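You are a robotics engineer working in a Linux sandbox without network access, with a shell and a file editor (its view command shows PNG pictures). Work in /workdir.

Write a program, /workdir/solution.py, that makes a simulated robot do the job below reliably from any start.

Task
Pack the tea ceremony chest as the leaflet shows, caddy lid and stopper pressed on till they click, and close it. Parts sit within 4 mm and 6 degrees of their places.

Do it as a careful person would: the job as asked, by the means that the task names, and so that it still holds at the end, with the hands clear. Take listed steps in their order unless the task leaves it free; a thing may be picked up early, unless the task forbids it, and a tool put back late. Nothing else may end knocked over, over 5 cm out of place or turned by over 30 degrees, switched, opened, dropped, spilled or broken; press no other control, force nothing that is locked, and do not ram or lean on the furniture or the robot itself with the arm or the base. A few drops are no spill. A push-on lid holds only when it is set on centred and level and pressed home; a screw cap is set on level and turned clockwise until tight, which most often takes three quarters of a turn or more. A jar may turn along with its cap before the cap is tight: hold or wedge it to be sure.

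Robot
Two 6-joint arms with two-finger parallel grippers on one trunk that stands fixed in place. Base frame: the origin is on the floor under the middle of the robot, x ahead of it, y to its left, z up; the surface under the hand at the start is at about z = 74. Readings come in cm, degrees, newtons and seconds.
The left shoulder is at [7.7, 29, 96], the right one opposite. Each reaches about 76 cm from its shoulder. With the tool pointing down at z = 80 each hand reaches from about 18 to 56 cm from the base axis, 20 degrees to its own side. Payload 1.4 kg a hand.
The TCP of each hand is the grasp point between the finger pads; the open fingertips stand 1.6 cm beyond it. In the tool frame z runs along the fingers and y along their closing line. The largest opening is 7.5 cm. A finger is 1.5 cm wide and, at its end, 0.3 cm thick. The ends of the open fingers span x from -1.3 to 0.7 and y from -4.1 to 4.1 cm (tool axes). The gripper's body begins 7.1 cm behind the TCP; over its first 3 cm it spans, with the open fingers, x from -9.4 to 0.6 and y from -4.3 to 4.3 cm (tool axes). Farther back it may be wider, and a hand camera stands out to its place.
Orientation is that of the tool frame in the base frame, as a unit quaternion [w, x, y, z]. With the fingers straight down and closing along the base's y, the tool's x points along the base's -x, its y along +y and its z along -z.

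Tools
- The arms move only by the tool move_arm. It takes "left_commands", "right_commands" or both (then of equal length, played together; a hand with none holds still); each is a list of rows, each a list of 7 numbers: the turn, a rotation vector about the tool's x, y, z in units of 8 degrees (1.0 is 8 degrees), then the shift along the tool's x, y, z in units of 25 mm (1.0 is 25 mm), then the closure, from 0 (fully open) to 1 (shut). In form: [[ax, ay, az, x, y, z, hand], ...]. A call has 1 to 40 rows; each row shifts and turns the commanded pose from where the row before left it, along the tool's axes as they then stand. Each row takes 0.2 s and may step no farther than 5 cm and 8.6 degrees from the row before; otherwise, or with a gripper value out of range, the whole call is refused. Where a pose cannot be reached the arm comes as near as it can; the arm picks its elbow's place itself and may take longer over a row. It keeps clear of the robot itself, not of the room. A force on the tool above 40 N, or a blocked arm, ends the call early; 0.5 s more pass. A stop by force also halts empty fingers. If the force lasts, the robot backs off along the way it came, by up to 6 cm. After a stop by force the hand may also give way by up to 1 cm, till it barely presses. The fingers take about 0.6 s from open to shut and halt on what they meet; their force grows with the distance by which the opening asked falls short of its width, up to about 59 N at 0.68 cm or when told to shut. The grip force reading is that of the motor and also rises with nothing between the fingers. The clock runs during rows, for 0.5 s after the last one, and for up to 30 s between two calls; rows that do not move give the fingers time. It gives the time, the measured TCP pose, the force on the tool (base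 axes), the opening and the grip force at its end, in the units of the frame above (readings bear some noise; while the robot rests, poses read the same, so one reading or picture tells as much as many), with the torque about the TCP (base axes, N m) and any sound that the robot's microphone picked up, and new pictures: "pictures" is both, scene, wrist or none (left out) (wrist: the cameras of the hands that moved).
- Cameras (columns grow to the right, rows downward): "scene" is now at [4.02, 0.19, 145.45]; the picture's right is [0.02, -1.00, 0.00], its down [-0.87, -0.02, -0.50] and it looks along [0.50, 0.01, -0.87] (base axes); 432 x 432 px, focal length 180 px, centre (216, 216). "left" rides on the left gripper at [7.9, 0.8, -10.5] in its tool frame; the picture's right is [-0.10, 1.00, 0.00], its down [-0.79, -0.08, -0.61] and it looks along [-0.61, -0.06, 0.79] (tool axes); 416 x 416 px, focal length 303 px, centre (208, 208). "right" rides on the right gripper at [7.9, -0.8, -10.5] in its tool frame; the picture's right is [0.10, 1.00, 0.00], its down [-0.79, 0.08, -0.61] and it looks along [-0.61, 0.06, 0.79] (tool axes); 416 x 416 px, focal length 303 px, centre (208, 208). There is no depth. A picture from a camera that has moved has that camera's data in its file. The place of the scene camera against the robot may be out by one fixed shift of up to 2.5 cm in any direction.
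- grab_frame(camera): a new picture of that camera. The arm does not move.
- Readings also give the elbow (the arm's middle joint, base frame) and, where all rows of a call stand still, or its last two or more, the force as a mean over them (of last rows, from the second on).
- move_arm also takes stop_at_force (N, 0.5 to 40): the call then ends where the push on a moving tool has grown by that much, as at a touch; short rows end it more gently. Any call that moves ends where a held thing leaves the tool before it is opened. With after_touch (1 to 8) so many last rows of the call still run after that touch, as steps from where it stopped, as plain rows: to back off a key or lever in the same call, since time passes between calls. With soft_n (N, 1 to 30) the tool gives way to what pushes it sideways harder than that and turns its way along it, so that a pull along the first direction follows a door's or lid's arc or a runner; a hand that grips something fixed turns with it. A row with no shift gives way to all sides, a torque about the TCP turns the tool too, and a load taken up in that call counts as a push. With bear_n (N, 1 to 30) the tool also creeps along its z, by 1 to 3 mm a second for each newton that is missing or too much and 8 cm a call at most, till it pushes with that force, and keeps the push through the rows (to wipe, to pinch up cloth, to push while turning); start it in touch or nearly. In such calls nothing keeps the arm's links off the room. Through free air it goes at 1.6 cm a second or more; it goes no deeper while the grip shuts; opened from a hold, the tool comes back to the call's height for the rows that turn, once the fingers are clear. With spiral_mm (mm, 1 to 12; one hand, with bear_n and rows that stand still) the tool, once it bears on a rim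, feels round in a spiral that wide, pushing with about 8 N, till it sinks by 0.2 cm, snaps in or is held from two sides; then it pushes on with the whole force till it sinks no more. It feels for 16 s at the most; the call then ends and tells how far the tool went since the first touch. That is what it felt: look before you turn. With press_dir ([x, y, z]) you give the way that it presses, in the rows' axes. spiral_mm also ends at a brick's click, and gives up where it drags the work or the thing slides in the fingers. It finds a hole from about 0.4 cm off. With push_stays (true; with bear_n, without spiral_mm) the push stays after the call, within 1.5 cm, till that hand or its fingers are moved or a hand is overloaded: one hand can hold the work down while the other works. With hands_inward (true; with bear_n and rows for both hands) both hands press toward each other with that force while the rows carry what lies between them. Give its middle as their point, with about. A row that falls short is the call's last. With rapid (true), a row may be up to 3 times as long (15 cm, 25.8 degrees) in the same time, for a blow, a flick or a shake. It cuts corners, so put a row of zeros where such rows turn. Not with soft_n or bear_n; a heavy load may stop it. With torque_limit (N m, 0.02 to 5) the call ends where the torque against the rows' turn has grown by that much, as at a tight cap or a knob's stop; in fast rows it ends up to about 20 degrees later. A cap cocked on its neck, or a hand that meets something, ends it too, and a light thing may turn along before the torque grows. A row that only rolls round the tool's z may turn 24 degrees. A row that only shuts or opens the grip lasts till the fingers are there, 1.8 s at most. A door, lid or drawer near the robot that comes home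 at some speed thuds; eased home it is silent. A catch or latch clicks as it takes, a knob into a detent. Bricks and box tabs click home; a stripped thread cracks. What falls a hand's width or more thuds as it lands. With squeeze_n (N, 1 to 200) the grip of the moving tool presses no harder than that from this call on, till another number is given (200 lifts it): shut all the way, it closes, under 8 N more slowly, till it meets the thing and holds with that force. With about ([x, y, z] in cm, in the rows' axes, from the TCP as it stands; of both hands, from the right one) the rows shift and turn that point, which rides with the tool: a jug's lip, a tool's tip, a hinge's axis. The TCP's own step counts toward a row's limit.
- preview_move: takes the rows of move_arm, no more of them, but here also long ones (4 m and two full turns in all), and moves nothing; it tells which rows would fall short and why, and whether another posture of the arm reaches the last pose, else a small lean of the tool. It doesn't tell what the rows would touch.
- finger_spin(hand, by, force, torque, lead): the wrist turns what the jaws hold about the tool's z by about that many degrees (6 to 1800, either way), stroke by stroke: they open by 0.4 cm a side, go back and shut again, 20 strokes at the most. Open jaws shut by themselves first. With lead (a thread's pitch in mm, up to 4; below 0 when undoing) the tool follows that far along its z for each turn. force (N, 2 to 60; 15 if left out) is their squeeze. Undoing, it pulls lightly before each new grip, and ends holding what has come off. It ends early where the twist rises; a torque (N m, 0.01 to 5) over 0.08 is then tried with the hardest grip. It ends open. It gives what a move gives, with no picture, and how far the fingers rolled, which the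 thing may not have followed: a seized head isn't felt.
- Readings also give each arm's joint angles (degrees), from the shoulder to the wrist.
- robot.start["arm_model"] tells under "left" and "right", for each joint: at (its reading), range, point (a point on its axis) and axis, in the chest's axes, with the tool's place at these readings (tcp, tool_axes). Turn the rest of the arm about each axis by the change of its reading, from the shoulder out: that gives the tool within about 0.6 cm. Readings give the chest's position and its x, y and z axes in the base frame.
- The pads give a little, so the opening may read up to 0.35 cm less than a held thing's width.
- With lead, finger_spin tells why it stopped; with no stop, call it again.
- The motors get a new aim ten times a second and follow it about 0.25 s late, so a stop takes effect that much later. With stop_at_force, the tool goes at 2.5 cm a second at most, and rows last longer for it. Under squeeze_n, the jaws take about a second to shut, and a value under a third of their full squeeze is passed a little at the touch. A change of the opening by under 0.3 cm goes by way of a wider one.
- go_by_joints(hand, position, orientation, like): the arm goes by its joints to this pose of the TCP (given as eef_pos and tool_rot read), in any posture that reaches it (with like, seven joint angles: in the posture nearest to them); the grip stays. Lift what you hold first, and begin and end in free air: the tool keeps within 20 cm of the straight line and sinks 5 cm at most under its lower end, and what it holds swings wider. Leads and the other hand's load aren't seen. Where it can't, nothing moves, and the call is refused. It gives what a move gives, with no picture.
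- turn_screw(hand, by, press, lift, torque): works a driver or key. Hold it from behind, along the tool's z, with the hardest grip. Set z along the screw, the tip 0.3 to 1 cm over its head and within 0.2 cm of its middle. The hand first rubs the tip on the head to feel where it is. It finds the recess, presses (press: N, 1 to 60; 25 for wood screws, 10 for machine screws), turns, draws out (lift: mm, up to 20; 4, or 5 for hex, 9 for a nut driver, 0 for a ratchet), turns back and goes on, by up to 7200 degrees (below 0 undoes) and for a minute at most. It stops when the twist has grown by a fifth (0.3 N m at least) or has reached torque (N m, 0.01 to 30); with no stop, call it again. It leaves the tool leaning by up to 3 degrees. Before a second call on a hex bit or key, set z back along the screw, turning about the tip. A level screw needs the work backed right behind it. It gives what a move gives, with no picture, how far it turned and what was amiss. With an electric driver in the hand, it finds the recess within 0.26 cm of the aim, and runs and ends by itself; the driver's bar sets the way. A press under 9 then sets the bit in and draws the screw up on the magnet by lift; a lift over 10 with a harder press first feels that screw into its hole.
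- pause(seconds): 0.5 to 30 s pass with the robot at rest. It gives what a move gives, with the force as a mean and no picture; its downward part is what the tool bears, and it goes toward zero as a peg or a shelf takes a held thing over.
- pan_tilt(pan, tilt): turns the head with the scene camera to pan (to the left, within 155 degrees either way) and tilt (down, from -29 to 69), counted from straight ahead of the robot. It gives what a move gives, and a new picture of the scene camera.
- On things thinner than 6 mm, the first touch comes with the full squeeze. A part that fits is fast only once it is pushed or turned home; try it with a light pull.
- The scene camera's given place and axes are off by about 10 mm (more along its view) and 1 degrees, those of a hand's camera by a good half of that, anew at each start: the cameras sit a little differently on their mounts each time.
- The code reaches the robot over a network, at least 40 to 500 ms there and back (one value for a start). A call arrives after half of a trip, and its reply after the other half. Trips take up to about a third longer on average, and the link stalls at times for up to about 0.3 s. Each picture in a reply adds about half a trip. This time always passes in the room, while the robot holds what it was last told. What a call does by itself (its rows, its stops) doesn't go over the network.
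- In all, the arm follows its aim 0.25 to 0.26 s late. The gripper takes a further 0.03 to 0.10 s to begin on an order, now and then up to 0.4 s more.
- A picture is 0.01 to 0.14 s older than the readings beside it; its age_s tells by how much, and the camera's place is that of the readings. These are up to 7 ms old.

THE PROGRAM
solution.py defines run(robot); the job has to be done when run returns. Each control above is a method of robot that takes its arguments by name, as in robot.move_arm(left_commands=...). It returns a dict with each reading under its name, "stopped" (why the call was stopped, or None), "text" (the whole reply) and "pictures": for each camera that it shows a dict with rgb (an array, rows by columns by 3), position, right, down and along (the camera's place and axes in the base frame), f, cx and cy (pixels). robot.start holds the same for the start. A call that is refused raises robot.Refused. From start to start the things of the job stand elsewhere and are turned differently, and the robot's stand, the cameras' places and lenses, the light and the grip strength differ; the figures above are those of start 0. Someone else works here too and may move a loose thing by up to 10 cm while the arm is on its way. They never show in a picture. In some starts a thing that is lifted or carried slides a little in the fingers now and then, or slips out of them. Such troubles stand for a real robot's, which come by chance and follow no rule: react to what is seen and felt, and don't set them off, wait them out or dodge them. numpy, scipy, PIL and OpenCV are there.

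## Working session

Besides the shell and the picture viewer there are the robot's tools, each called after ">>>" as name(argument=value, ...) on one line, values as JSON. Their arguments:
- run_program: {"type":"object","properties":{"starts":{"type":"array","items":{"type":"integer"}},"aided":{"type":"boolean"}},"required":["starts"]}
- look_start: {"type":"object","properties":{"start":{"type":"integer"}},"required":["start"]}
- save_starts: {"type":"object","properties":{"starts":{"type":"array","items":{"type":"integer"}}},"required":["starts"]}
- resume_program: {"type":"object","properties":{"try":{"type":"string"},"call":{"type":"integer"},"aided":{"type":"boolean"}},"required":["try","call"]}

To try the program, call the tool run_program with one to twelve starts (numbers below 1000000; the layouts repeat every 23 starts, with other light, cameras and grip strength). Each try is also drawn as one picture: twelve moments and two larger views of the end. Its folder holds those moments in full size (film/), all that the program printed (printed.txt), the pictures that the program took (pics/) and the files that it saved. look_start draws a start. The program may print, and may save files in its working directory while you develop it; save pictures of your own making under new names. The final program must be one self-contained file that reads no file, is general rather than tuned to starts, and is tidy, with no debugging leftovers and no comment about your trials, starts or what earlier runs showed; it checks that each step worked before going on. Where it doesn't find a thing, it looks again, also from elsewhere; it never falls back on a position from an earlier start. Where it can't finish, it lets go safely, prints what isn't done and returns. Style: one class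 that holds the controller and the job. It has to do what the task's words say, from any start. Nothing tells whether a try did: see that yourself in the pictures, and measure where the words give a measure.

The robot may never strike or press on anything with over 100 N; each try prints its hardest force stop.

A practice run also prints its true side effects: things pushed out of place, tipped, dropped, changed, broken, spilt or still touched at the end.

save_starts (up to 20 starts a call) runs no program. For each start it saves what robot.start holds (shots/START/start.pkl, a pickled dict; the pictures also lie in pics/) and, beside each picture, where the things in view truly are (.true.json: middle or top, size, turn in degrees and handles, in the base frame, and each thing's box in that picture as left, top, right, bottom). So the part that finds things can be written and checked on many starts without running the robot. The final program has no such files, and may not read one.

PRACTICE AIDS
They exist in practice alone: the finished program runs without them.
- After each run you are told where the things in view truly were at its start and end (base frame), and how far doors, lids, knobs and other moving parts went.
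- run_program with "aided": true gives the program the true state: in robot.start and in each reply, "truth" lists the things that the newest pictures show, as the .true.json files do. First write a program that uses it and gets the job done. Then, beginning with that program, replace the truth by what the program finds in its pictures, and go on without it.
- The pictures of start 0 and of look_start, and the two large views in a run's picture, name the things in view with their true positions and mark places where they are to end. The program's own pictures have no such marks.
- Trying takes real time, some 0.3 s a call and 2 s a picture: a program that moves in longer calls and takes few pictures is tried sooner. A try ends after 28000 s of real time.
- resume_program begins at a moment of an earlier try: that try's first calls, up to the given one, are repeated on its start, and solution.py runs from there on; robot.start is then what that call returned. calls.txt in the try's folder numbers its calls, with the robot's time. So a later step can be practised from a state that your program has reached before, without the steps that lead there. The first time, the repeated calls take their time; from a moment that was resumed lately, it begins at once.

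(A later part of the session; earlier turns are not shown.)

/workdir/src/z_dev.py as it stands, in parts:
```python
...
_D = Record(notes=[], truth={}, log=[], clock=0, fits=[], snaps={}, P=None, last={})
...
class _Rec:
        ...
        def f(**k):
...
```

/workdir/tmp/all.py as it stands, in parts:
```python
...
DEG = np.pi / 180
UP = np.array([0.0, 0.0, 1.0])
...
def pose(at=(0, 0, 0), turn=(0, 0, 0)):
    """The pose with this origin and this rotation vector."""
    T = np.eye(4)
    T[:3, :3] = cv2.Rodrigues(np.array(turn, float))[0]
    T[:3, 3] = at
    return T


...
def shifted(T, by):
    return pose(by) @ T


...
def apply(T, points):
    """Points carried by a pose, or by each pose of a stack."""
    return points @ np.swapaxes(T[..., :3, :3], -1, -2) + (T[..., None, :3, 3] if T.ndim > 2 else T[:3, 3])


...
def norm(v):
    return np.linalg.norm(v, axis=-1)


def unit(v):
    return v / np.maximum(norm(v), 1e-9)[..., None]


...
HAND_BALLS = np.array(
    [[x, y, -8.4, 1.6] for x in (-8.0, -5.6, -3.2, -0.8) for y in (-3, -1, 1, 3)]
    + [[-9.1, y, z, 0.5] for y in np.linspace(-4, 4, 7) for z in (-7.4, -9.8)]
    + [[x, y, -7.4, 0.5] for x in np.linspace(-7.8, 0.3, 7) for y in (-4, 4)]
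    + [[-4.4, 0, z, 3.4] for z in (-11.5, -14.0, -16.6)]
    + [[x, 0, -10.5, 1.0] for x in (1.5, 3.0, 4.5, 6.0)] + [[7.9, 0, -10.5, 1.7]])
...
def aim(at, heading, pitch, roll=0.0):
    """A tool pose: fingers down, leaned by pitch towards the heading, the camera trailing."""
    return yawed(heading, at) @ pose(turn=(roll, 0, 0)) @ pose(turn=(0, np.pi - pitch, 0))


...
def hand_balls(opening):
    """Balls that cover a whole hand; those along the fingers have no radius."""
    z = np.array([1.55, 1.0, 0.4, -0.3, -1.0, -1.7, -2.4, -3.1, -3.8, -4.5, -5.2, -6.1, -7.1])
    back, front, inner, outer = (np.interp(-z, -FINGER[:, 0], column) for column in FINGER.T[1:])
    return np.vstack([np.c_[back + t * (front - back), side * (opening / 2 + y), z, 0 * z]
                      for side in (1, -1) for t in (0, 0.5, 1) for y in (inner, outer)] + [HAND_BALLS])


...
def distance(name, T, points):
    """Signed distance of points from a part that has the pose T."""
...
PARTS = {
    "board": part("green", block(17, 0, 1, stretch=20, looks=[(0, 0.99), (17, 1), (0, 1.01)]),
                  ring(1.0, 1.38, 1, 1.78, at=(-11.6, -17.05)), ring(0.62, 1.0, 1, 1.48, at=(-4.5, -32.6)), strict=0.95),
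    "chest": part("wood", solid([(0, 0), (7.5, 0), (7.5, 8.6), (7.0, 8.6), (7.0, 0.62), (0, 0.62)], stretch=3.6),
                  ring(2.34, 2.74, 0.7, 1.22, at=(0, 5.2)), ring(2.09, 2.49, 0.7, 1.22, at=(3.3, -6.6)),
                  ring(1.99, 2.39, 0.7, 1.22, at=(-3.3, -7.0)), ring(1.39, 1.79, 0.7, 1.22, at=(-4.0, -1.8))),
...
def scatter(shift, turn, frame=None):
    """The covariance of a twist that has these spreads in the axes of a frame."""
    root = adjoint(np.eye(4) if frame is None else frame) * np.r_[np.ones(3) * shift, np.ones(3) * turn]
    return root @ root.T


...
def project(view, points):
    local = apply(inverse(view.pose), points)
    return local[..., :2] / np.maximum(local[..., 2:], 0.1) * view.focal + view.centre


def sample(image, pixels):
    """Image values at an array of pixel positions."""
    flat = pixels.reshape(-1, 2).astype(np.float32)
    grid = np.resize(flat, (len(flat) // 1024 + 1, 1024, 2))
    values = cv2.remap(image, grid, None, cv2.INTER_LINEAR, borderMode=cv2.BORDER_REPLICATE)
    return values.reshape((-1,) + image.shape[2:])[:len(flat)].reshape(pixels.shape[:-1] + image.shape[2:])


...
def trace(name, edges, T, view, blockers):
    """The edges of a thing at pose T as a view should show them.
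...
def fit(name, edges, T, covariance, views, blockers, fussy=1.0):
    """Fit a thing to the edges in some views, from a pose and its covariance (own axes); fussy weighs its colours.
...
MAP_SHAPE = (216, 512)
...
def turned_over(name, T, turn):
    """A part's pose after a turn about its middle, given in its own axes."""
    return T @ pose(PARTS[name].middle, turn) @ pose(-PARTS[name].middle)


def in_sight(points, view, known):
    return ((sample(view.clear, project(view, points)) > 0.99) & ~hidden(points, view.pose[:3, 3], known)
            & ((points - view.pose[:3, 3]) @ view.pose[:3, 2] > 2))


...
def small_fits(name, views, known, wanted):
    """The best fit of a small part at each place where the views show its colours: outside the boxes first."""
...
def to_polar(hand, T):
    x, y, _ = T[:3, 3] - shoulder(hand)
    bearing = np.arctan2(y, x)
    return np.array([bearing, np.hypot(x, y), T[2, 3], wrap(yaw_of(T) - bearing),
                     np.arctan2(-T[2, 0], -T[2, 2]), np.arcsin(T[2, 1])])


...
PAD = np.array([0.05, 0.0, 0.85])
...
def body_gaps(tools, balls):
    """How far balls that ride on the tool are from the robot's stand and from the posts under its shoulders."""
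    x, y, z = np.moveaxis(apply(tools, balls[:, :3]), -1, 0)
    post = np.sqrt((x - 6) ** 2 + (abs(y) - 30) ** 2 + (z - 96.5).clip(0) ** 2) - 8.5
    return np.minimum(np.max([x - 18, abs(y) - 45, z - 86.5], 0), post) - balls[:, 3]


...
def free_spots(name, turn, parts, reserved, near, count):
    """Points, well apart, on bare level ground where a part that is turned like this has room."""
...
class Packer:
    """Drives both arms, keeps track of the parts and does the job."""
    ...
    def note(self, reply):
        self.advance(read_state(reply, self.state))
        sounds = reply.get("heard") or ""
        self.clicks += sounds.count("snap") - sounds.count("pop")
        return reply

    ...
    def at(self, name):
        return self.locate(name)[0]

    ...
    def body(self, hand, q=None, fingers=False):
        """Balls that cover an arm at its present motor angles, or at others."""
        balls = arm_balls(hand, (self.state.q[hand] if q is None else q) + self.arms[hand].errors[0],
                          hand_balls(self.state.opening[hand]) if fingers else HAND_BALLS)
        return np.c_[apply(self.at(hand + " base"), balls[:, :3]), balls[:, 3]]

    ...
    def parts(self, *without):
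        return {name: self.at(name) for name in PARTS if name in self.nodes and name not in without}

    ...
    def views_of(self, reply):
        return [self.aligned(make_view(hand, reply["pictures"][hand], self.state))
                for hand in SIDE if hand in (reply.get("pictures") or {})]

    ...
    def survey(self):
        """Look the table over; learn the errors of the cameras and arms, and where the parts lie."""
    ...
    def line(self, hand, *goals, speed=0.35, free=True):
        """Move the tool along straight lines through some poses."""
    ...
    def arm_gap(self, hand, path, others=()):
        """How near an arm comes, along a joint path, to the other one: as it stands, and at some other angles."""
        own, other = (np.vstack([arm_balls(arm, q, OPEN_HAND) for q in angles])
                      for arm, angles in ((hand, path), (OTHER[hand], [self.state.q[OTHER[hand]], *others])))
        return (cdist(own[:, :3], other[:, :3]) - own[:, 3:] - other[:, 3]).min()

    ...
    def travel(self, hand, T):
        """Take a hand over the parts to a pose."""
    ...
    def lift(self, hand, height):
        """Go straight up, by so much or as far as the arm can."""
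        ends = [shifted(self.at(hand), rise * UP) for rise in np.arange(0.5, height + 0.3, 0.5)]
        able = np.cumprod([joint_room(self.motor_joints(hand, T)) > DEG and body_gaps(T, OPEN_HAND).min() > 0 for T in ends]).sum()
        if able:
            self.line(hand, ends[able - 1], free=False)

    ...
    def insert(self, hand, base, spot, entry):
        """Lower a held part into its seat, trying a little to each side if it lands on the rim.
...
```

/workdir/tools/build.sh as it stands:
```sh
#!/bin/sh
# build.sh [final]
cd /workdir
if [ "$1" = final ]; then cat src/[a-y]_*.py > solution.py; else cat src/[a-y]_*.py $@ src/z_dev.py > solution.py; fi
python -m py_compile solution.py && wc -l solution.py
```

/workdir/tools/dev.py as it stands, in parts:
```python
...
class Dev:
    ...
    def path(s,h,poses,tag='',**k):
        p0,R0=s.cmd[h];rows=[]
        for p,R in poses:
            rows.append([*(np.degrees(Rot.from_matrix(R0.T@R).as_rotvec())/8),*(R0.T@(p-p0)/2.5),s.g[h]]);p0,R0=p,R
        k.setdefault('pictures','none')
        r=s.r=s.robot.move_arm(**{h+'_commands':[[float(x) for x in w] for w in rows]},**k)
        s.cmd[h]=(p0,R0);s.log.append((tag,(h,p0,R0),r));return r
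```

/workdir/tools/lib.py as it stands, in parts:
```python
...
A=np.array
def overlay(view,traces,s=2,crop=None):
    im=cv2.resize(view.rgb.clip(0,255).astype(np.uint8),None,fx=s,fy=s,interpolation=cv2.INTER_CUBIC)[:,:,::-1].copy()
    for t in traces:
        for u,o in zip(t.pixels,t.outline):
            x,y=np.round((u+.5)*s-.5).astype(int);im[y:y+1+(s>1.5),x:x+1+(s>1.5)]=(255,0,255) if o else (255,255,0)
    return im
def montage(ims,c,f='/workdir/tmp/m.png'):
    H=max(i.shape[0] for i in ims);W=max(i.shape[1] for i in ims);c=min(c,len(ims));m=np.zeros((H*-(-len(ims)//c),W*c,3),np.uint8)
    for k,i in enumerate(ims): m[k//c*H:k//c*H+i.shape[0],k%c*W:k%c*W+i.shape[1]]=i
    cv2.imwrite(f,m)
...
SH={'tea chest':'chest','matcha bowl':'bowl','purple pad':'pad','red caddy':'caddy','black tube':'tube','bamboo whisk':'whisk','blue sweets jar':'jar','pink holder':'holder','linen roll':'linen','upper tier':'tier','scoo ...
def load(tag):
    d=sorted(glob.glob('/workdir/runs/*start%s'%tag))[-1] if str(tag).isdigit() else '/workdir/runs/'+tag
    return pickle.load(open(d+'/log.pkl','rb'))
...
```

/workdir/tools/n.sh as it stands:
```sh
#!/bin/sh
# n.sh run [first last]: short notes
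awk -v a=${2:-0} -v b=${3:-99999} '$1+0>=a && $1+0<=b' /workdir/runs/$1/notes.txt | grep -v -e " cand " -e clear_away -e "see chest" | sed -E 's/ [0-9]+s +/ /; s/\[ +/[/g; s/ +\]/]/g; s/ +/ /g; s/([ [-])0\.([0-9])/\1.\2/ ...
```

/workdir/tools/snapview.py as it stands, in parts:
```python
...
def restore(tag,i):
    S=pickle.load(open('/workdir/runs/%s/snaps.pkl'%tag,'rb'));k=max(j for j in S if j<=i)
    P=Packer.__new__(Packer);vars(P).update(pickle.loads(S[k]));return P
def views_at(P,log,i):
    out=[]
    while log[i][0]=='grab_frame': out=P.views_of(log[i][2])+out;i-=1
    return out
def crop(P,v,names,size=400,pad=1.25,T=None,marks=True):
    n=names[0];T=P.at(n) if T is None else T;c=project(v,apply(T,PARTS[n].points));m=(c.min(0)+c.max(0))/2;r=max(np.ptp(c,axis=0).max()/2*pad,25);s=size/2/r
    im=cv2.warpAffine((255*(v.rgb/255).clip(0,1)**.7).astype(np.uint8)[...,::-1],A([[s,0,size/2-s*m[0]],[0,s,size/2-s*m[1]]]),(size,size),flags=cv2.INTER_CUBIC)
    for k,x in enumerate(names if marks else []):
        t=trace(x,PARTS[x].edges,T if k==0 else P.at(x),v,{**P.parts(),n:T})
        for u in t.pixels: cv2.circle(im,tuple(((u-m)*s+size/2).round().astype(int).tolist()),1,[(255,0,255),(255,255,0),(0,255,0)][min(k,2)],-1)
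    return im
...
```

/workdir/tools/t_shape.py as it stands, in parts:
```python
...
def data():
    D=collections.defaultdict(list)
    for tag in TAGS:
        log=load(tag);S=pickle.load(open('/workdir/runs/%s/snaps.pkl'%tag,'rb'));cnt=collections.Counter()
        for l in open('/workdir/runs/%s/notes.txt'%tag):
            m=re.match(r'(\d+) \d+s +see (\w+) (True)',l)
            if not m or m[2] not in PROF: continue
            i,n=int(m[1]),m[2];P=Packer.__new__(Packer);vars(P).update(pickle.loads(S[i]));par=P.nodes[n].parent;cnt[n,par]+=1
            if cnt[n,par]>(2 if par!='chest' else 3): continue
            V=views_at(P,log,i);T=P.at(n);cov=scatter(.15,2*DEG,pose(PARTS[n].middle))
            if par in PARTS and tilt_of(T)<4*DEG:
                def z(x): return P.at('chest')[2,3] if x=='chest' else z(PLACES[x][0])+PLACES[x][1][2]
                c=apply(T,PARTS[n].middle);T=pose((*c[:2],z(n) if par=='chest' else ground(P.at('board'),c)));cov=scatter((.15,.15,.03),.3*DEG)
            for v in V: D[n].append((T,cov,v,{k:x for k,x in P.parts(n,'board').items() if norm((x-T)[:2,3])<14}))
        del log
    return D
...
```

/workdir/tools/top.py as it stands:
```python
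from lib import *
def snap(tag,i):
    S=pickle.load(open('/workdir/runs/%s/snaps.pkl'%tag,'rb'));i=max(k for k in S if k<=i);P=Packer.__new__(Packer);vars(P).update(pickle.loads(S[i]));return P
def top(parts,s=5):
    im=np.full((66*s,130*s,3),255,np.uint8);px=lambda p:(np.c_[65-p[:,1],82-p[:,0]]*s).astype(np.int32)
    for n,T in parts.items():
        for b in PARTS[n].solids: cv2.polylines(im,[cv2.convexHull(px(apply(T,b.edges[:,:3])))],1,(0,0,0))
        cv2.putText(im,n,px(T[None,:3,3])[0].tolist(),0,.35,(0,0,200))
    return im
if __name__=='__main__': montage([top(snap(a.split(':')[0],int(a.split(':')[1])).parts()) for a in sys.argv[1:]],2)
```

View /workdir/tmp/m.png

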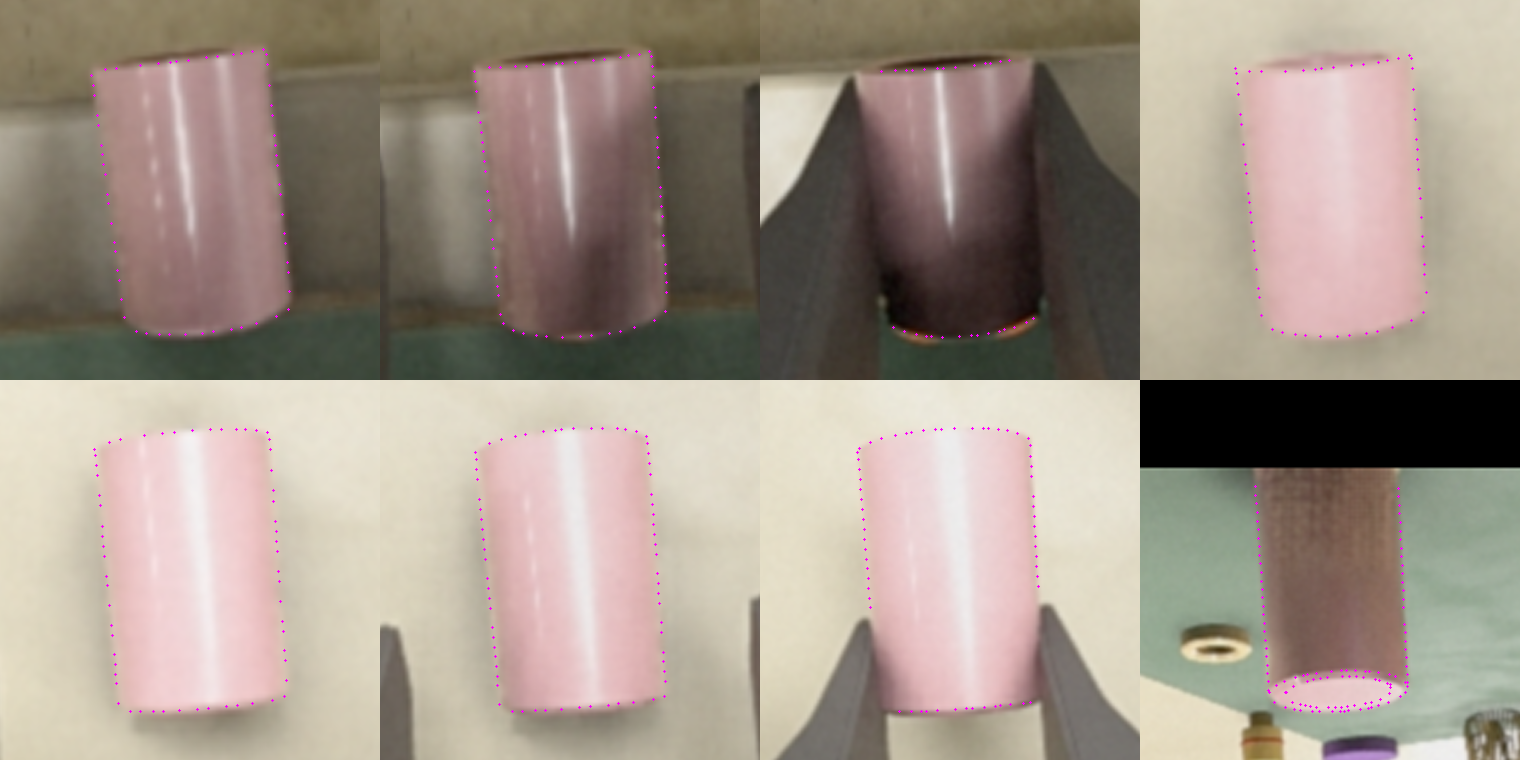

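```bash
cd /workdir/tools; cat > blk.py <<'E'
from top import *
for a in sys.argv[1:]:
    tag,i,h,n=a.split(':');i=int(i);P=snap(tag,i);l=load(tag);j=max(k for k in range(i) if l[k][0]=='grab_frame');print('==',a)
    for k in range(j,i+1):
        c,kw,r=l[k];P.note(r);rows=kw.get(h+'_commands');t={SH.get(x['name']):x for x in r.get('truth') or []}.get(n)
        print(k,apply(P.at(h),PAD),'q',(P.state.q[h]/DEG).round(1),'F',r[h+'_wrist_force'],rows and (P.at(h)[:3,:3]@A(rows)[:,3:6].sum(0)*2.5).round(2).tolist(),t and t['centre'])
    B=hand_balls(P.state.opening[h]);pts=apply(P.at(h),B[:,:3]);o={m:distance(m,T,pts)-B[:,3] for m,T in P.parts().items()};o['table']=pts[:,2]-74-B[:,3];o['body']=body_gaps(P.at(h),B)
    print('  open',P.state.opening[h],*['%s %.2f %s'%(m,d.min(),B[d.argmin(),:3].round(1)) for m,d in o.items() if d.min()<1.5],'armgap %.1f'%P.arm_gap(h,[P.state.q[h]]))
E
python blk.py 026_start32:204:left:jar 026_start32:256:right:stopper 026_start32:670:left:lid 026_start15:413:right:whisk 026_start15:456:right:whisk 026_start20:441:right:linen
```

```text
== 026_start32:204:left:jarTraceback (most recent call last):
  File "/workdir/tools/blk.py", line 5, in <module>
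    c,kw,r=l[k];P.note(r);rows=kw.get(h+'_commands');t={SH.get(x['name']):x for x in r.get('truth') or []}.get(n)
                ~~~~~~^^^
  File "/workdir/tmp/all.py", line 1209, in note
    self.advance(read_state(reply, self.state))
                 ~~~~~~~~~~^^^^^^^^^^^^^^^^^^^
  File "/workdir/tmp/all.py", line 918, in read_state
    state = Record(q={}, play={}, strains={}, opening={hand: reply[hand + "_grip_width"] for hand in SIDE})
                                                             ~~~~~^^^^^^^^^^^^^^^^^^^^^^
KeyError: 'left_grip_width'
```

```bash
cd /workdir/tools; sed -i "s/for k in range(j,i+1):/for k in [j-1,*range(j+1,i+1)]:/" blk.py; python blk.py 026_start32:204:left:jar 026_start32:256:right:stopper 026_start32:670:left:lid 026_start15:413:right:whisk 026_start15:456:right:whisk 026_start20:441:right:linen | sed -E 's/ +/ /g'
```

```text
== 026_start32:204:left:jar
198 [ 24.3 -27.91 80.4 ] q [ 69.1 64. 48.5 36.7 58.4 -71.8] F [1.0, -0.9, 1.4] [-1.32, 0.75, -4.24] [25.1, -27.9, 77.0]
200 [ 24.34 -28.29 79.15] q [ 69.4 64.8 50. 33.3 59.3 -71.3] F [0.2, 1.5, 0.7] [-0.1, -0.24, -1.41] [25.1, -27.9, 77.0]
201 [ 24.3 -28.24 78.85] q [ 69.7 64.8 50.5 32.7 60.4 -70.4] F [0.4, 1.6, -0.1] [0.19, -0.42, 1.29] [25.1, -27.9, 77.0]
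202 [ 23.98 -28.59 79.4 ] q [ 69.4 64.7 50.1 32.8 58.7 -71.4] F [-1.9, 1.3, 0.4] [0.34, -0.01, 0.26] [25.1, -27.9, 77.0]
203 [ 23.97 -27.98 78.32] q [ 69.7 64.9 51.6 32.2 59.6 -70.9] F [-2.1, 2.6, 0.5] [-0.42, 0.25, -0.41] [25.1, -27.9, 77.0]
204 [ 24.02 -28. 78.94] q [ 69.4 64.7 50.5 33.7 59.6 -71. ] F [-1.5, 0.8, -0.6] [0.57, -0.04, 0.86] [25.1, -27.9, 77.0]
 open 4.42 jar 0.47 [0.6 2.2 1.6] body 0.69 [-6.6 -4.5 -5.2] armgap 7.6
== 026_start32:256:right:stopper
250 [ 28.34 -42.9 76.32] q [-50.5 49.2 104.7 57.4 61.3 36.6] F [0.3, 0.8, 0.2] [-0.18, -0.64, -3.25] [28.5, -42.0, 74.9]
252 [ 28.55 -43.15 75.66] q [-51.8 50.6 105.1 55. 58.3 33.7] F [-0.3, 0.3, 7.9] [0.13, -0.04, -1.59] [28.5, -42.0, 74.9]
253 [ 28.53 -43.12 75.67] q [-51.5 50.8 104.9 55.4 58.4 33.5] F [-2.5, 1.2, 10.7] [0.08, 0.06, -0.63] [28.5, -42.0, 74.9]
254 [ 28.52 -43.16 75.62] q [-51.7 50.9 104.8 55.4 58.4 33.5] F [-2.0, 3.0, 14.6] [-0.23, -0.05, -0.36] [28.5, -42.0, 74.9]
255 [ 28.54 -43.17 75.65] q [-51.6 51.2 104.3 55.9 58.4 33.2] F [-1.3, 1.1, 15.9] [0.12, 0.1, -0.41] [28.5, -42.0, 74.9]
256 [ 28.54 -43.19 75.57] q [-51.8 50.8 104.9 55. 58.4 33.4] F [0.9, -3.3, 12.7] [0.12, -0.32, 0.41] [28.5, -42.0, 74.9]
 open 4.16 stopper 1.03 [-0. -2.1 1.6] table 0.52 [-0.8 -2.4 1. ] armgap 28.7
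== 026_start32:670:left:lid
664 [30.88 52.76 77.85] q [-44.7 15.7 136.7 -2.1 91.7 -4.3] F [0.3, -0.5, 2.1] [-0.09, 0.12, -3.3] [30.2, 53.0, 75.3]
666 [30.46 52.54 76.19] q [-45. 18.7 137.7 -5.2 91.6 -4.2] F [-0.2, -1.0, 3.6] [-0.22, -0.26, -1.67] [30.2, 53.0, 75.3]
667 [30.49 52.5 76.21] q [-44.9 18.4 138.4 -6.1 91.5 -4.2] F [-0.5, -0.3, 5.8] [0.36, 0.17, 0.37] [30.2, 53.0, 75.3]
668 [30.48 52.55 76.18] q [-45. 18.5 138.3 -6.2 91.6 -4.2] F [-2.6, -3.2, 5.7] [-0.05, 0.29, -0.24] [30.3, 53.0, 75.3]
669 [30.5 52.53 76.17] q [-44.9 18.5 138.4 -6.2 91.6 -4.1] F [-3.2, -2.4, 6.3] [0.26, -0.11, -0.02] [30.3, 53.0, 75.3]
670 [31.04 53.12 76.2 ] q [-44.8 19. 138.4 -8.5 91.7 -4.5] F [-1.6, -0.3, 3.5] [-0.03, 0.13, -0.02] [30.3, 53.0, 75.3]
 open 3.9 lid 0.17 [0.6 2. 1.6] table 1.34 [ 0.6 -2.1 1.6] armgap 33.0
== 026_start15:413:right:whisk
407 [ 37.56 -22.7 77.88] q [ 31.5 54.1 85.6 61.2 121.8 -15. ] F [0.9, -0.8, 0.9] [-0.78, 0.22, -3.17] [38.5, -23.9, 76.2]
409 [ 38.17 -22.74 77.6 ] q [ 31.2 54.6 85.3 60. 122.9 -15.3] F [-1.7, -0.7, 3.9] [0.76, -0.38, -1.47] [38.5, -23.9, 76.2]
410 [ 38.23 -22.7 77.41] q [ 31.1 54.7 85.3 59.6 122.9 -15.2] F [-2.9, -2.4, 6.4] [-0.48, -0.19, -0.91] [38.5, -23.9, 76.2]
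411 [ 38.56 -22.58 77.06] q [ 31. 54.9 85.3 58.4 122.9 -15.2] F [-3.3, -3.1, 6.4] [-0.21, -0.12, -0.59] [38.5, -23.9, 76.2]
412 [ 38.78 -22.46 76.86] q [ 31. 55.1 85.2 57.7 122.9 -15.5] F [-2.1, -0.9, 6.9] [-0.61, -0.2, -0.31] [38.5, -23.9, 76.2]
413 [ 38.86 -22.41 76.66] q [ 31. 55.1 85.4 56.9 122.8 -15.7] F [-0.4, -0.3, 7.1] [-0.57, -0.29, -0.27] [38.5, -23.9, 76.2]
 open 4.21 board 0.20 [-0. 2.2 1.6] chest 1.18 [-9.1 4. -9.8] caddy 1.00 [-5. -2.3 -3.8] whisk 0.62 [-0.8 2.1 1. ] table 1.21 [-0. 2.2 1.6] armgap 18.0
== 026_start15:456:right:whisk
450 [ 53.37 -36.78 77.02] q [ 10. 58.5 78.7 40. 129.1 -92.3] F [-0.8, -0.7, 0.3] [-0.54, 0.31, -3.77] [54.7, -37.7, 75.2]
452 [ 53.62 -36.62 75.77] q [ 10.2 60.3 78.6 37.6 129.3 -92.2] F [-2.3, -1.5, 2.7] [0.42, 0.32, -1.28] [54.7, -37.7, 75.2]
453 [ 53.69 -36.59 75.8 ] q [ 10.2 60.2 78.6 37.5 129.3 -92.6] F [3.1, 0.5, 2.2] [-0.08, 0.08, 0.31] [54.7, -37.7, 75.2]
454 [ 53.69 -36.57 75.82] q [ 10.2 59.9 79.2 36.8 129.3 -92.6] F [4.5, 1.7, 2.3] [-0.25, -0.01, -0.21] [54.7, -37.7, 75.2]
455 [ 53.76 -36.56 75.79] q [ 10.2 59.8 79.5 36.2 129.3 -93.2] F [5.0, 2.2, 4.4] [-0.35, -0.25, -0.61] [54.7, -37.7, 75.2]
456 [ 53.75 -36.59 75.82] q [ 10.2 59.5 80.3 35.3 129.4 -93.2] F [5.4, 1.8, 5.0] [-0.17, -0.04, -0.11] [54.7, -37.7, 75.2]
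 open 4.17 board 1.35 [-9.1 4. -7.4] whisk 0.86 [0.6 2.1 1.6] table 1.16 [-0.8 2.4 1. ] armgap 29.0
== 026_start20:441:right:linen
435 [ 51.44 -43.11 76.6 ] q [ -1.3 59.8 73.3 49.2 120.1 -86.4] F [-1.8, 0.5, 1.5] [-0.1, -0.08, -3.55] [51.3, -43.5, 74.9]
437 [ 51.27 -43.36 75.15] q [ -1.8 60.9 74.4 46.6 119.3 -87. ] F [0.0, 1.2, 3.7] [-0.31, -0.14, -1.88] [51.3, -43.5, 74.9]
438 [ 51.27 -43.38 75.18] q [ -1.7 60.6 75.2 45.6 119.5 -87. ] F [6.6, 1.1, 1.3] [0.23, 0.27, 0.58] [51.3, -43.5, 74.9]
439 [ 51.25 -43.39 75.13] q [ -1.7 60.5 75.4 45.4 119.5 -87.1] F [3.7, 3.2, 3.5] [-0.36, -0.21, -0.65] [51.3, -43.5, 74.9]
440 [ 51.23 -43.39 75.13] q [ -1.7 60.2 76.1 44.7 119.5 -87.5] F [2.8, 3.7, 4.6] [-0.13, 0.0, -0.18] [51.3, -43.5, 74.9]
441 [ 51.19 -43.36 75.08] q [ -1.8 59.8 77. 43.8 119.3 -87.8] F [-2.2, 2.5, 6.7] [-0.18, -0.0, -0.32] [51.3, -43.5, 74.9]
 open 4.06 board 0.80 [-3.2 2.9 -1.7] linen 0.98 [0.3 2. 1.6] table 0.40 [-0. 2.2 1.6] armgap 25.3
```

```bash
cd /workdir/tools; cat > full.py <<'E'
from snapview import *
ims=[]
for a in sys.argv[1:]:
    tag,*I=a.split(':');log=load(tag)
    for i in map(int,I):
        P=restore(tag,i)
        for v in views_at(P,log,i): ims.append(overlay(v,[trace(n,PARTS[n].edges,T,v,P.parts()) for n,T in P.parts().items()],1.25))
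montage(ims,3)
E
rm -f ../tmp/m.png; python full.py 026_start32:199:251:665 026_start15:408:451 026_start20:436
```

```text
(no output)
```

View /workdir/tmp/m.png

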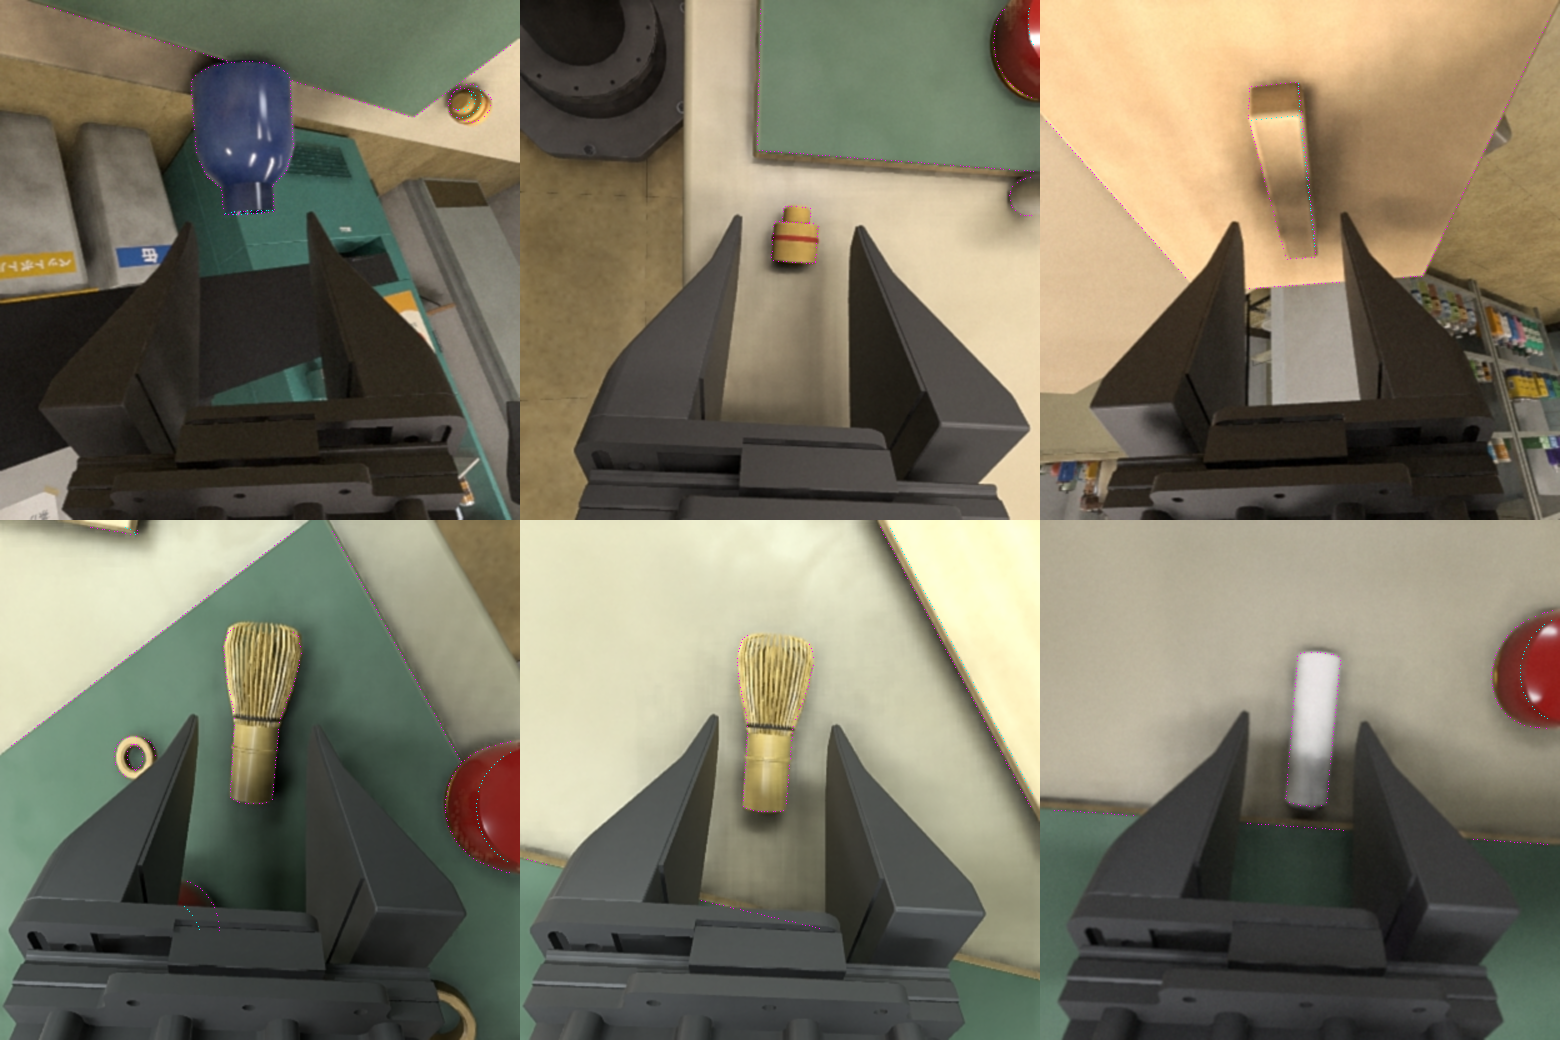

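```bash
cd /workdir; cat >> tools/blk.py <<'E'
    B=P.body(h)[:-len(HAND_BALLS)];print('  links',*['%s %.1f #%d'%(m,d.min(),d.argmin()) for m,d in {m:distance(m,T,B[:,:3])-B[:,3] for m,T in P.parts().items()}.items() if d.min()<3])
E
cd tools; python blk.py 026_start15:413:right:whisk 026_start15:456:right:whisk 026_start20:441:right:linen | grep links; for t in 024_start12 024_start2 026_start15 026_start20 026_start32; do ./n.sh $t | grep -A4 -E "pick.* t(8|9|10)[0-9] " | grep -e "pick " -e settle | cut -c1-60; done; cd ..; cat > tmp/touch.py <<'E'


def _work(self):
    self.survey()
    spot = free_spots("bowl", np.eye(4), self.parts(), [], (42, -62), 1)[0]
    print(spot)
    for heading, pitches in ((90, (-42, -33, -22, -10, 0, 20, 40)), (0, (-33, -15, 0, 25))):
        for pitch in pitches:
            T = aim(spot + 0.7 * UP, to_polar("right", pose(spot))[0] + heading * DEG, pitch * DEG) @ pose(-PAD)
            self.arms["right"].opening = 4
            try:
                self.travel("right", shifted(T, 4 * UP))
                self.line("right", shifted(T, -0.5 * UP), speed=0.2, free=False)
                B = hand_balls(4); z = apply(self.at("right"), B[:, :3])[:, 2] - B[:, 3] - spot[2]
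                print(heading, pitch, "gap %.2f" % z.min(), B[z.argmin(), :3], (to_polar("right", self.at("right"))[4:] / DEG).round(), _D.last["right_wrist_force"])
                self.lift("right", 4)
            except RuntimeError as e: print(heading, pitch, e)
Packer.work = _work
E
tools/build.sh tmp/touch.py
```

```text
  links chest -0.1 #27
  links
  links
87 pick tube right h1.1 p135 stage at [68.65 -49.69 75.95] t
97 settle 4 [.15 -.08 .27]
111 pick tube right h2.5 p135 stage at [67.55 -49.1 76.02] t
121 settle 4 [-.25 .15 -.4]
134 pick tube right h3.7 p55 last at [37.17 -37.47 77.03] t9
140 settle 0 [.03 .03 .03]
456 pick whisk right h5.7 p70 stage at [40.35 -53.31 75.46] 
466 settle 4 [-.2 -.09 .31]
194 pick jar right h4.8 p60 stage at [46.4 -31.66 75.88] t90
204 settle 4 [.08 -.07 .2]
350 pick whisk right h1.1 p135 stage at [69.35 -26.34 74.82]
353 ERR pick the whisk is not where it was
381 pick whisk right h1.1 p135 stage at [68.77 -26.48 75.] t
390 settle 3 [-.03 -.02 -.01]
403 pick whisk right h4.4 p65 stage at [35.52 -26.41 76.6] t
413 settle 4 [.92 .58 .39]
413 ERR pick the whisk is blocked from this side
423 pick whisk right h1.1 p70 stage at [35.49 -26.59 76.6] t
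433 settle 4 [.02 -.03 .05]
446 pick whisk right h4.4 p60 stage at [54.28 -41.05 76.] t9
456 settle 4 [.27 -0. .37]
456 ERR pick the whisk is blocked from this side
466 pick whisk right h4.4 p-55 stage at [54.32 -40.88 75.57]
476 settle 4 [0. -.01 .04]
211 pick jar right h2.0 p135 stage at [67.35 -29.69 75.7] t8
221 settle 4 [.12 -.04 .12]
243 pick jar right h4.8 p65 stage at [60.49 -25.95 76.87] t8
254 settle 4 [.01 -.1 .2]
431 pick linen right h3.0 p-120 stage at [51.29 -40.35 74.72
441 settle 4 [.18 -.04 .44]
441 ERR pick the linen is blocked from this side
460 pick linen right h4.8 p60 last at [51.16 -40.3 74.76] t8
466 pick linen right h3.0 p-120 stage at [51.24 -40.35 74.4]
476 settle 4 [.04 -.01 .51]
476 ERR pick the linen is blocked from this side
495 pick linen right h4.8 p70 stage at [51.08 -40.42 74.92] 
498 pick linen right h3.0 p130 stage at [51.13 -40.3 74.66] 
508 settle 4 [.15 .1 .14]
246 pick stopper right h1.7 p55 stage at [28.73 -41.38 74.77
256 settle 4 [.01 -.12 .77]
256 ERR pick the stopper is blocked from this side
266 pick stopper right h1.7 p50 last at [28.71 -41.41 74.83]
276 settle 4 [.02 .03 .2]
2297 solution.py
```

>>> run_program(starts=[0], aided=true)

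```text
start 0: the program ran to its end; ended at 156 s after 53 calls; force stops 0; side effects: none; picture: runs/027_start0/film.png
truly, at the start (base frame, cm): tea chest middle [53.0, 2.0, 79.3], turned -90.0 degrees; matcha bowl middle [50.7, -19.8, 77.8], turned -92.0 degrees; purple pad middle [61.2, -28.2, 75.4], turned -44.0 degrees; red caddy middle [35.5, -21.2, 76.6], turned -111.0 degrees; black tube middle [36.3, -37.4, 76.9], turned 83.0 degrees; bamboo whisk middle [30.2, -30.0, 78.4], turned -21.0 degrees; blue sweets jar middle [27.6, -19.4, 77.5], turned 174.0 degrees; pink holder middle [26.1, 27.4, 76.0], turned -70.0 degrees; linen roll middle [52.1, -37.2, 77.0], turned 94.0 degrees; upper tier middle [53.0, 27.2, 76.6], turned -90.0 degrees; scoop case middle [38.1, 36.6, 75.8], turned 78.0 degrees; folded hand fan middle [33.0, 28.0, 75.8], turned -90.0 degrees; chest lid middle [35.0, 2.0, 76.3], turned -90.0 degrees; caddy lid middle [44.8, -36.5, 75.6], turned 123.0 degrees; straw stopper middle [63.8, -33.7, 75.1], turned -162.0 degrees; green work board middle [44.5, 2.0, 74.9], turned -90.0 degrees
truly, at the end (base frame, cm): tea chest middle [53.0, 2.0, 79.3], turned -90.0 degrees; matcha bowl middle [50.7, -19.8, 77.8], turned -92.0 degrees; purple pad middle [61.2, -28.2, 75.4], turned -44.0 degrees; red caddy middle [35.5, -21.2, 76.6], turned -111.0 degrees; black tube middle [36.3, -37.4, 76.9], turned 83.0 degrees; bamboo whisk middle [30.2, -30.0, 78.4], turned -21.0 degrees; blue sweets jar middle [27.6, -19.4, 77.5], turned 174.0 degrees; pink holder middle [26.1, 27.4, 76.0], turned -70.0 degrees; linen roll middle [52.1, -37.2, 77.0], turned 94.0 degrees; upper tier middle [53.0, 27.2, 76.6], turned -90.0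 degrees; scoop case middle [38.1, 36.6, 75.8], turned 78.0 degrees; folded hand fan middle [33.0, 28.0, 75.8], turned -90.0 degrees; chest lid middle [35.0, 2.0, 76.3], turned -90.0 degrees; caddy lid middle [44.8, -36.5, 75.6], turned 123.0 degrees; straw stopper middle [63.8, -33.7, 75.1], turned -162.0 degrees; green work board middle [44.5, 2.0, 74.9], turned -90.0 degrees
[ 42.75 -53.33  74.  ]
90 -42 gap 1.13 [-0.76 -2.3   1.  ] [-42.   0.] [-7.4, 2.9, 7.7]
90 -33 gap 0.43 [-0.01  2.14  1.55] [-33.  -0.] [-6.0, 2.5, 5.2]
90 -22 gap 0.29 [-0.01  2.14  1.55] [-22.  -0.] [-2.1, 2.2, 4.9]
90 -10 gap 0.15 [-0.01  2.14  1.55] [-10.  -0.] [-0.4, 1.1, 4.7]
90 0 gap 0.03 [0.56 2.14 1.55] [ 0. -0.] [0.5, 0.6, 5.0]
90 20 gap 0.08 [0.56 2.14 1.55] [20. -1.] [0.0, 0.9, 3.9]
90 40 gap 0.08 [ 0.56 -2.14  1.55] [41.  1.] [-3.0, 4.0, 5.2]
0 -33 the right hand cannot reach [ 43. -54.  79.]
0 -15 the right hand cannot reach [ 43. -53.  80.]
0 0 gap 0.02 [-0.01 -2.14  1.55] [-1.  0.] [-1.6, 0.3, 5.8]
0 25 gap 0.07 [0.56 2.14 1.55] [25. -0.] [-2.9, 0.4, 9.4]
The chest is packed and closed.
calls 54 real 227 cpu 42
```

```bash
cd /workdir/tools; cat > ../tmp/q.py <<'E'
import sys;sys.path.insert(0,'/workdir/tools')
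from lib import *
import re
air=[];pk=[]
for tag in '026_start32 026_start33 026_start14 026_start15 026_start20 024_start2 024_start6 024_start8 024_start12'.split():
    l=load(tag);L=open('/workdir/runs/%s/notes.txt'%tag).read().split('\n')
    for k,s in enumerate(L):
        m=re.match(r'\d+ \d+s +pick (\w+) (\w+)',s)
        if m: n,h=m[1],m[2];inp=1
        if 'picked' in s: inp=0
        m=re.match(r'(\d+) \d+s +settle (\d+) \[(.*)\]',s)
        if m:
            i,c=int(m[1]),int(m[2]);F=[l[j][2][h+'_wrist_force'][2] for j in range(i-c+1-inp,i+1)]
            if inp: pk.append((n,F,np.array(m[3].split(),float)))
            else: air+=F
print(len(air),np.percentile(air,[1,10,50,90,97,99,100]))
print(len(pk))
for n,F,e in pk:
    if max(F)>3.5 or norm(e)>.2: print(n,*F,str(e.round(1)).replace(' ',''),end=' | ')
E
python ../tmp/q.py
```

```text
1142 [-3.2 -1.9 -0.6  0.6  1.2  1.8  3.2]
194
jar 0.7 -0.1 0.4 0.5 -0.6 [-0.30.3-0.1] | stopper 7.9 10.7 14.6 15.9 12.7 [0.-0.10.8] | stopper 3.7 2.3 2.8 2.8 1.6 [0.0.0.2] | lid 3.6 5.8 5.7 6.3 3.5 [0.40.40.] | pad 1.1 -0.2 -0.8 0.4 2.2 [0.2-0.0.1] | lid 1.6 -0.3 1.5 1.9 1.3 [0.10.20.1] | jar 2.0 1.0 2.2 2.5 3.4 [0.1-0.10.2] | whisk 3.9 6.4 6.4 6.9 7.1 [0.90.60.4] | whisk 2.7 2.2 2.3 4.4 5.0 [0.3-0.0.4] | cap 4.6 0.1 0.3 1.3 0.1 [0.-0.-0.1] | tier 0.7 0.4 0.6 0.6 0.9 [-0.20.-0.1] | lid 4.3 [0.0.0.] | jar 0.2 1.6 0.5 1.2 2.4 [0.-0.10.2] | linen 3.7 1.3 3.5 4.6 6.7 [0.2-0.0.4] | linen 0.4 3.7 4.4 5.4 3.8 [0.-0.0.5] | linen 4.3 2.1 0.9 -0.2 3.4 [0.20.10.1] | pad 4.6 1.0 [0.1-0.0.] | fan 7.4 13.3 18.1 17.6 22.5 [0.3-0.10.5] | linen 1.5 0.0 -0.5 -0.2 0.2 [-0.20.-0.2] | cap 1.6 -0.4 0.8 0.8 0.1 [0.2-0.0.1] | tier 0.6 0.3 0.3 -0.8 -0.7 [-0.0.2-0.] | case 1.0 0.3 0.4 -0.8 0.1 [0.2-0.10.1] | tube 3.0 0.0 -0.5 0.4 -0.4 [0.1-0.20.2]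 | cap 3.4 6.0 7.5 7.6 9.0 [0.1-0.10.1] | lid 1.4 -0.7 0.6 0.8 0.4 [0.2-0.0.1] | tube 1.6 -0.3 0.4 -0.1 0.6 [0.2-0.10.3] | tube 1.0 0.4 0.2 0.9 1.3 [-0.20.2-0.4] | bowl 0.9 -0.5 0.1 -0.6 0.0 [0.30.0.2] | pad 4.0 2.7 4.5 5.4 6.1 [0.0.0.2] | whisk 2.9 0.9 3.6 3.8 4.1 [-0.2-0.10.3] | 
```

```bash
cd /workdir; cat > tmp/q.py <<'E'
import sys;sys.path.insert(0,'/workdir/tools')
from t_find import *
from snapview import crop
def support(name,T,views,known):
    fits = [fit(name, PARTS[name].edges, T, scatter(0.12, 2*DEG), [view], known) for view in views]
    return A([found.count * (found.match - 0.45) if found else 0 for found in fits])
def job(a):
    tag,n=a;P,V,o=survey(tag,False);f=max(small_fits(n,V,P.parts(),np.ones(MAP_SHAPE,bool)),key=lambda f:f.score);T=f.pose
    d=support(n,T,V,P.parts())-support(n,turned_over(n,T,(np.pi,0,0)),V,P.parts())
    print(tag,n,'%.2f'%f.score,T[:3,2],'sum %.0f'%d.sum(),*['%.0f(%.1f)'%(x,unit(v.pose[:3,3]-T[:3,3])@T[:3,2]) for x,v in zip(d,V) if x])
    return [crop(P,v,[n],200,1.5,T,False) for x,v in zip(d,V) if x][:8]
from multiprocessing import Pool
R=Pool(2).map(job,[('17','holder'),('132','holder'),('0','holder'),('13','holder'),('8','tube'),('14','tube')],1)
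montage(R[0]+R[1],8)
E
rm -f tmp/m.png; python tmp/q.py
```

```text
17 holder 0.78 [1.   0.03 0.02] sum -5 0(-0.1) -6(-0.3) 2(0.4) -4(0.1) 7(0.2) 1(0.3) -6(-0.2)
13 holder 0.79 [-0.01 -0.01  1.  ] sum 36 8(0.9) -0(0.6) 9(0.7) 6(0.7) 8(0.8) -1(0.4) 5(0.9)
8 tube 0.73 [ 0.99 -0.14  0.02] sum 2 5(-0.8) -1(-0.6) -3(-0.3) -0(-0.6) -1(-0.5) -0(-0.4) 3(-0.7)
132 holder 0.70 [1.   0.03 0.04] sum -3 -7(-0.2) -4(-0.3) 6(0.4) -2(0.1) 6(0.2) 3(0.3) -5(-0.2)
0 holder 0.65 [ 0. -0.  1.] sum 23 6(0.9) 6(0.8) 3(0.8) 9(1.0)
14 tube 0.77 [1.   0.02 0.  ] sum 12 1(-0.9) 2(-0.8) 6(-0.9) 5(-0.8) -5(-0.2) 2(-0.7) 3(-0.7) -2(-0.6)
```

View /workdir/tmp/m.png

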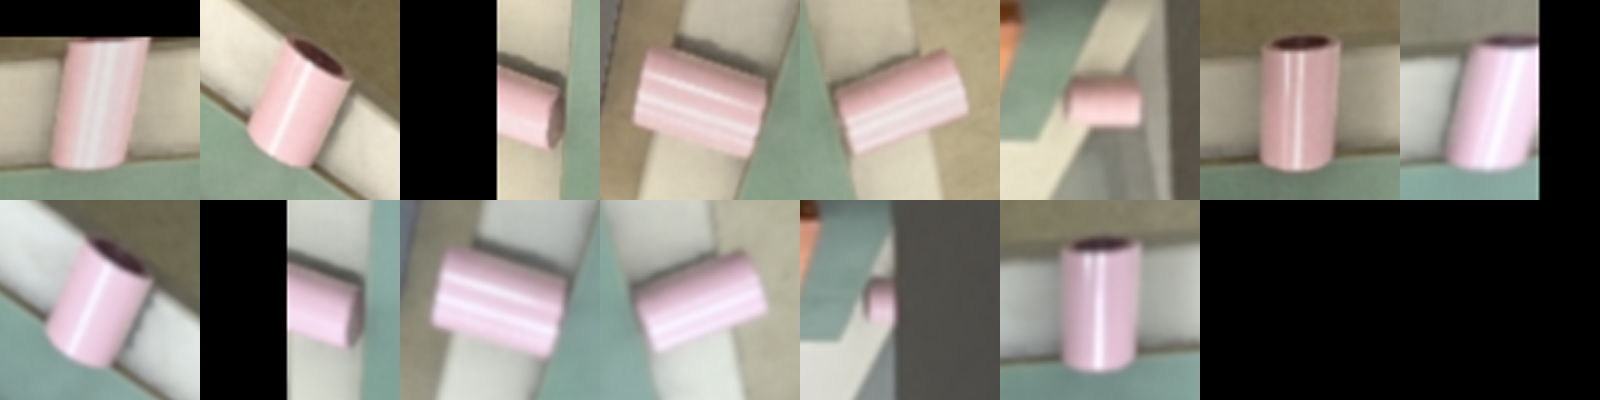

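```bash
cd /workdir; cat > tmp/q.py <<'E'
import sys;sys.path.insert(0,'/workdir/tools')
from t_find import *
from snapview import *
def ratios(name,T,views,known):
    shape=PARTS[name];o=[]
    for view in views:
        for h in (0,1):
            end=apply(T,UP*shape.high[2]*h);facing=unit(view.pose[:3,3]-end)@T[:3,2]*(2*h-1)
            points=np.vstack([end,apply(T,0.9*(shape.points-shape.middle)+shape.middle)])
            if facing>.12 and in_sight(points[:1],view,known).all():
                b=sample(view.rgb,project(view,points)).mean(1);o.append('%s%.2f:%.2f'%('FT'[h],facing,b[0]/np.percentile(b,75)))
    return sorted(o)
def job(tag):
    n='holder';P,V,o=survey(tag,False);f=max(small_fits(n,V,P.parts(),np.ones(MAP_SHAPE,bool)),key=lambda f:f.score);T=f.pose
    print(tag,T[:3,2],*ratios(n,T,V,P.parts()))
from multiprocessing import Pool
R=Pool(2).map(job,['17','132','0','13','32','4'],1)
log=load('026_start17')
for i in (143,145,151,154,161,164,174,179,186,190):
    P=restore('026_start17',i);print(i,*ratios('holder',P.at('holder'),views_at(P,log,i),P.parts('holder')),end=' | ')
P=restore('026_start17',227);V=[]
for i in range(190,228):
    if log[i][0]=='grab_frame': V+=P.views_of(log[i][2])
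    else: P.note(log[i][2])
print(*ratios('holder',P.at('holder'),V,P.parts('holder')))
E
python tmp/q.py
```

```text
17 [1.   0.03 0.02] F0.22:0.19 F0.28:0.12 T0.22:0.50 T0.27:0.38
0 [ 0. -0.  1.] T0.72:0.47 T0.97:0.28
4 [-0.   -0.01  1.  ] T0.92:0.45 T0.98:0.54 T0.99:0.24
132 [1.   0.03 0.04] F0.18:0.27 F0.22:0.21 F0.29:0.18 T0.20:0.91 T0.29:0.40
13 [-0.01 -0.01  1.  ] T0.40:0.57 T0.60:0.45 T0.66:0.46 T0.80:0.39 T0.82:0.37 T0.83:0.37
32 [-0.01  0.    1.  ] T0.30:0.70 T0.41:0.37 T0.42:0.52 T0.53:0.49 T0.55:0.42 T0.60:0.29 T0.67:0.34 T0.72:0.26 T0.80:0.43 T0.81:0.42 T0.89:0.29
143 | 145 | 151 | 154 | 161 | 164 | 174 | 179 | 186 T0.27:2.27 | 190 T0.80:0.96 | T0.41:1.92 T0.41:1.94 T0.43:2.03 T0.43:2.04 T0.59:1.62 T0.59:1.67 T0.69:1.35 T0.69:1.41 T0.80:0.96 T0.85:1.00 T0.85:1.00 T0.86:0.99 T0.86:1.00
```

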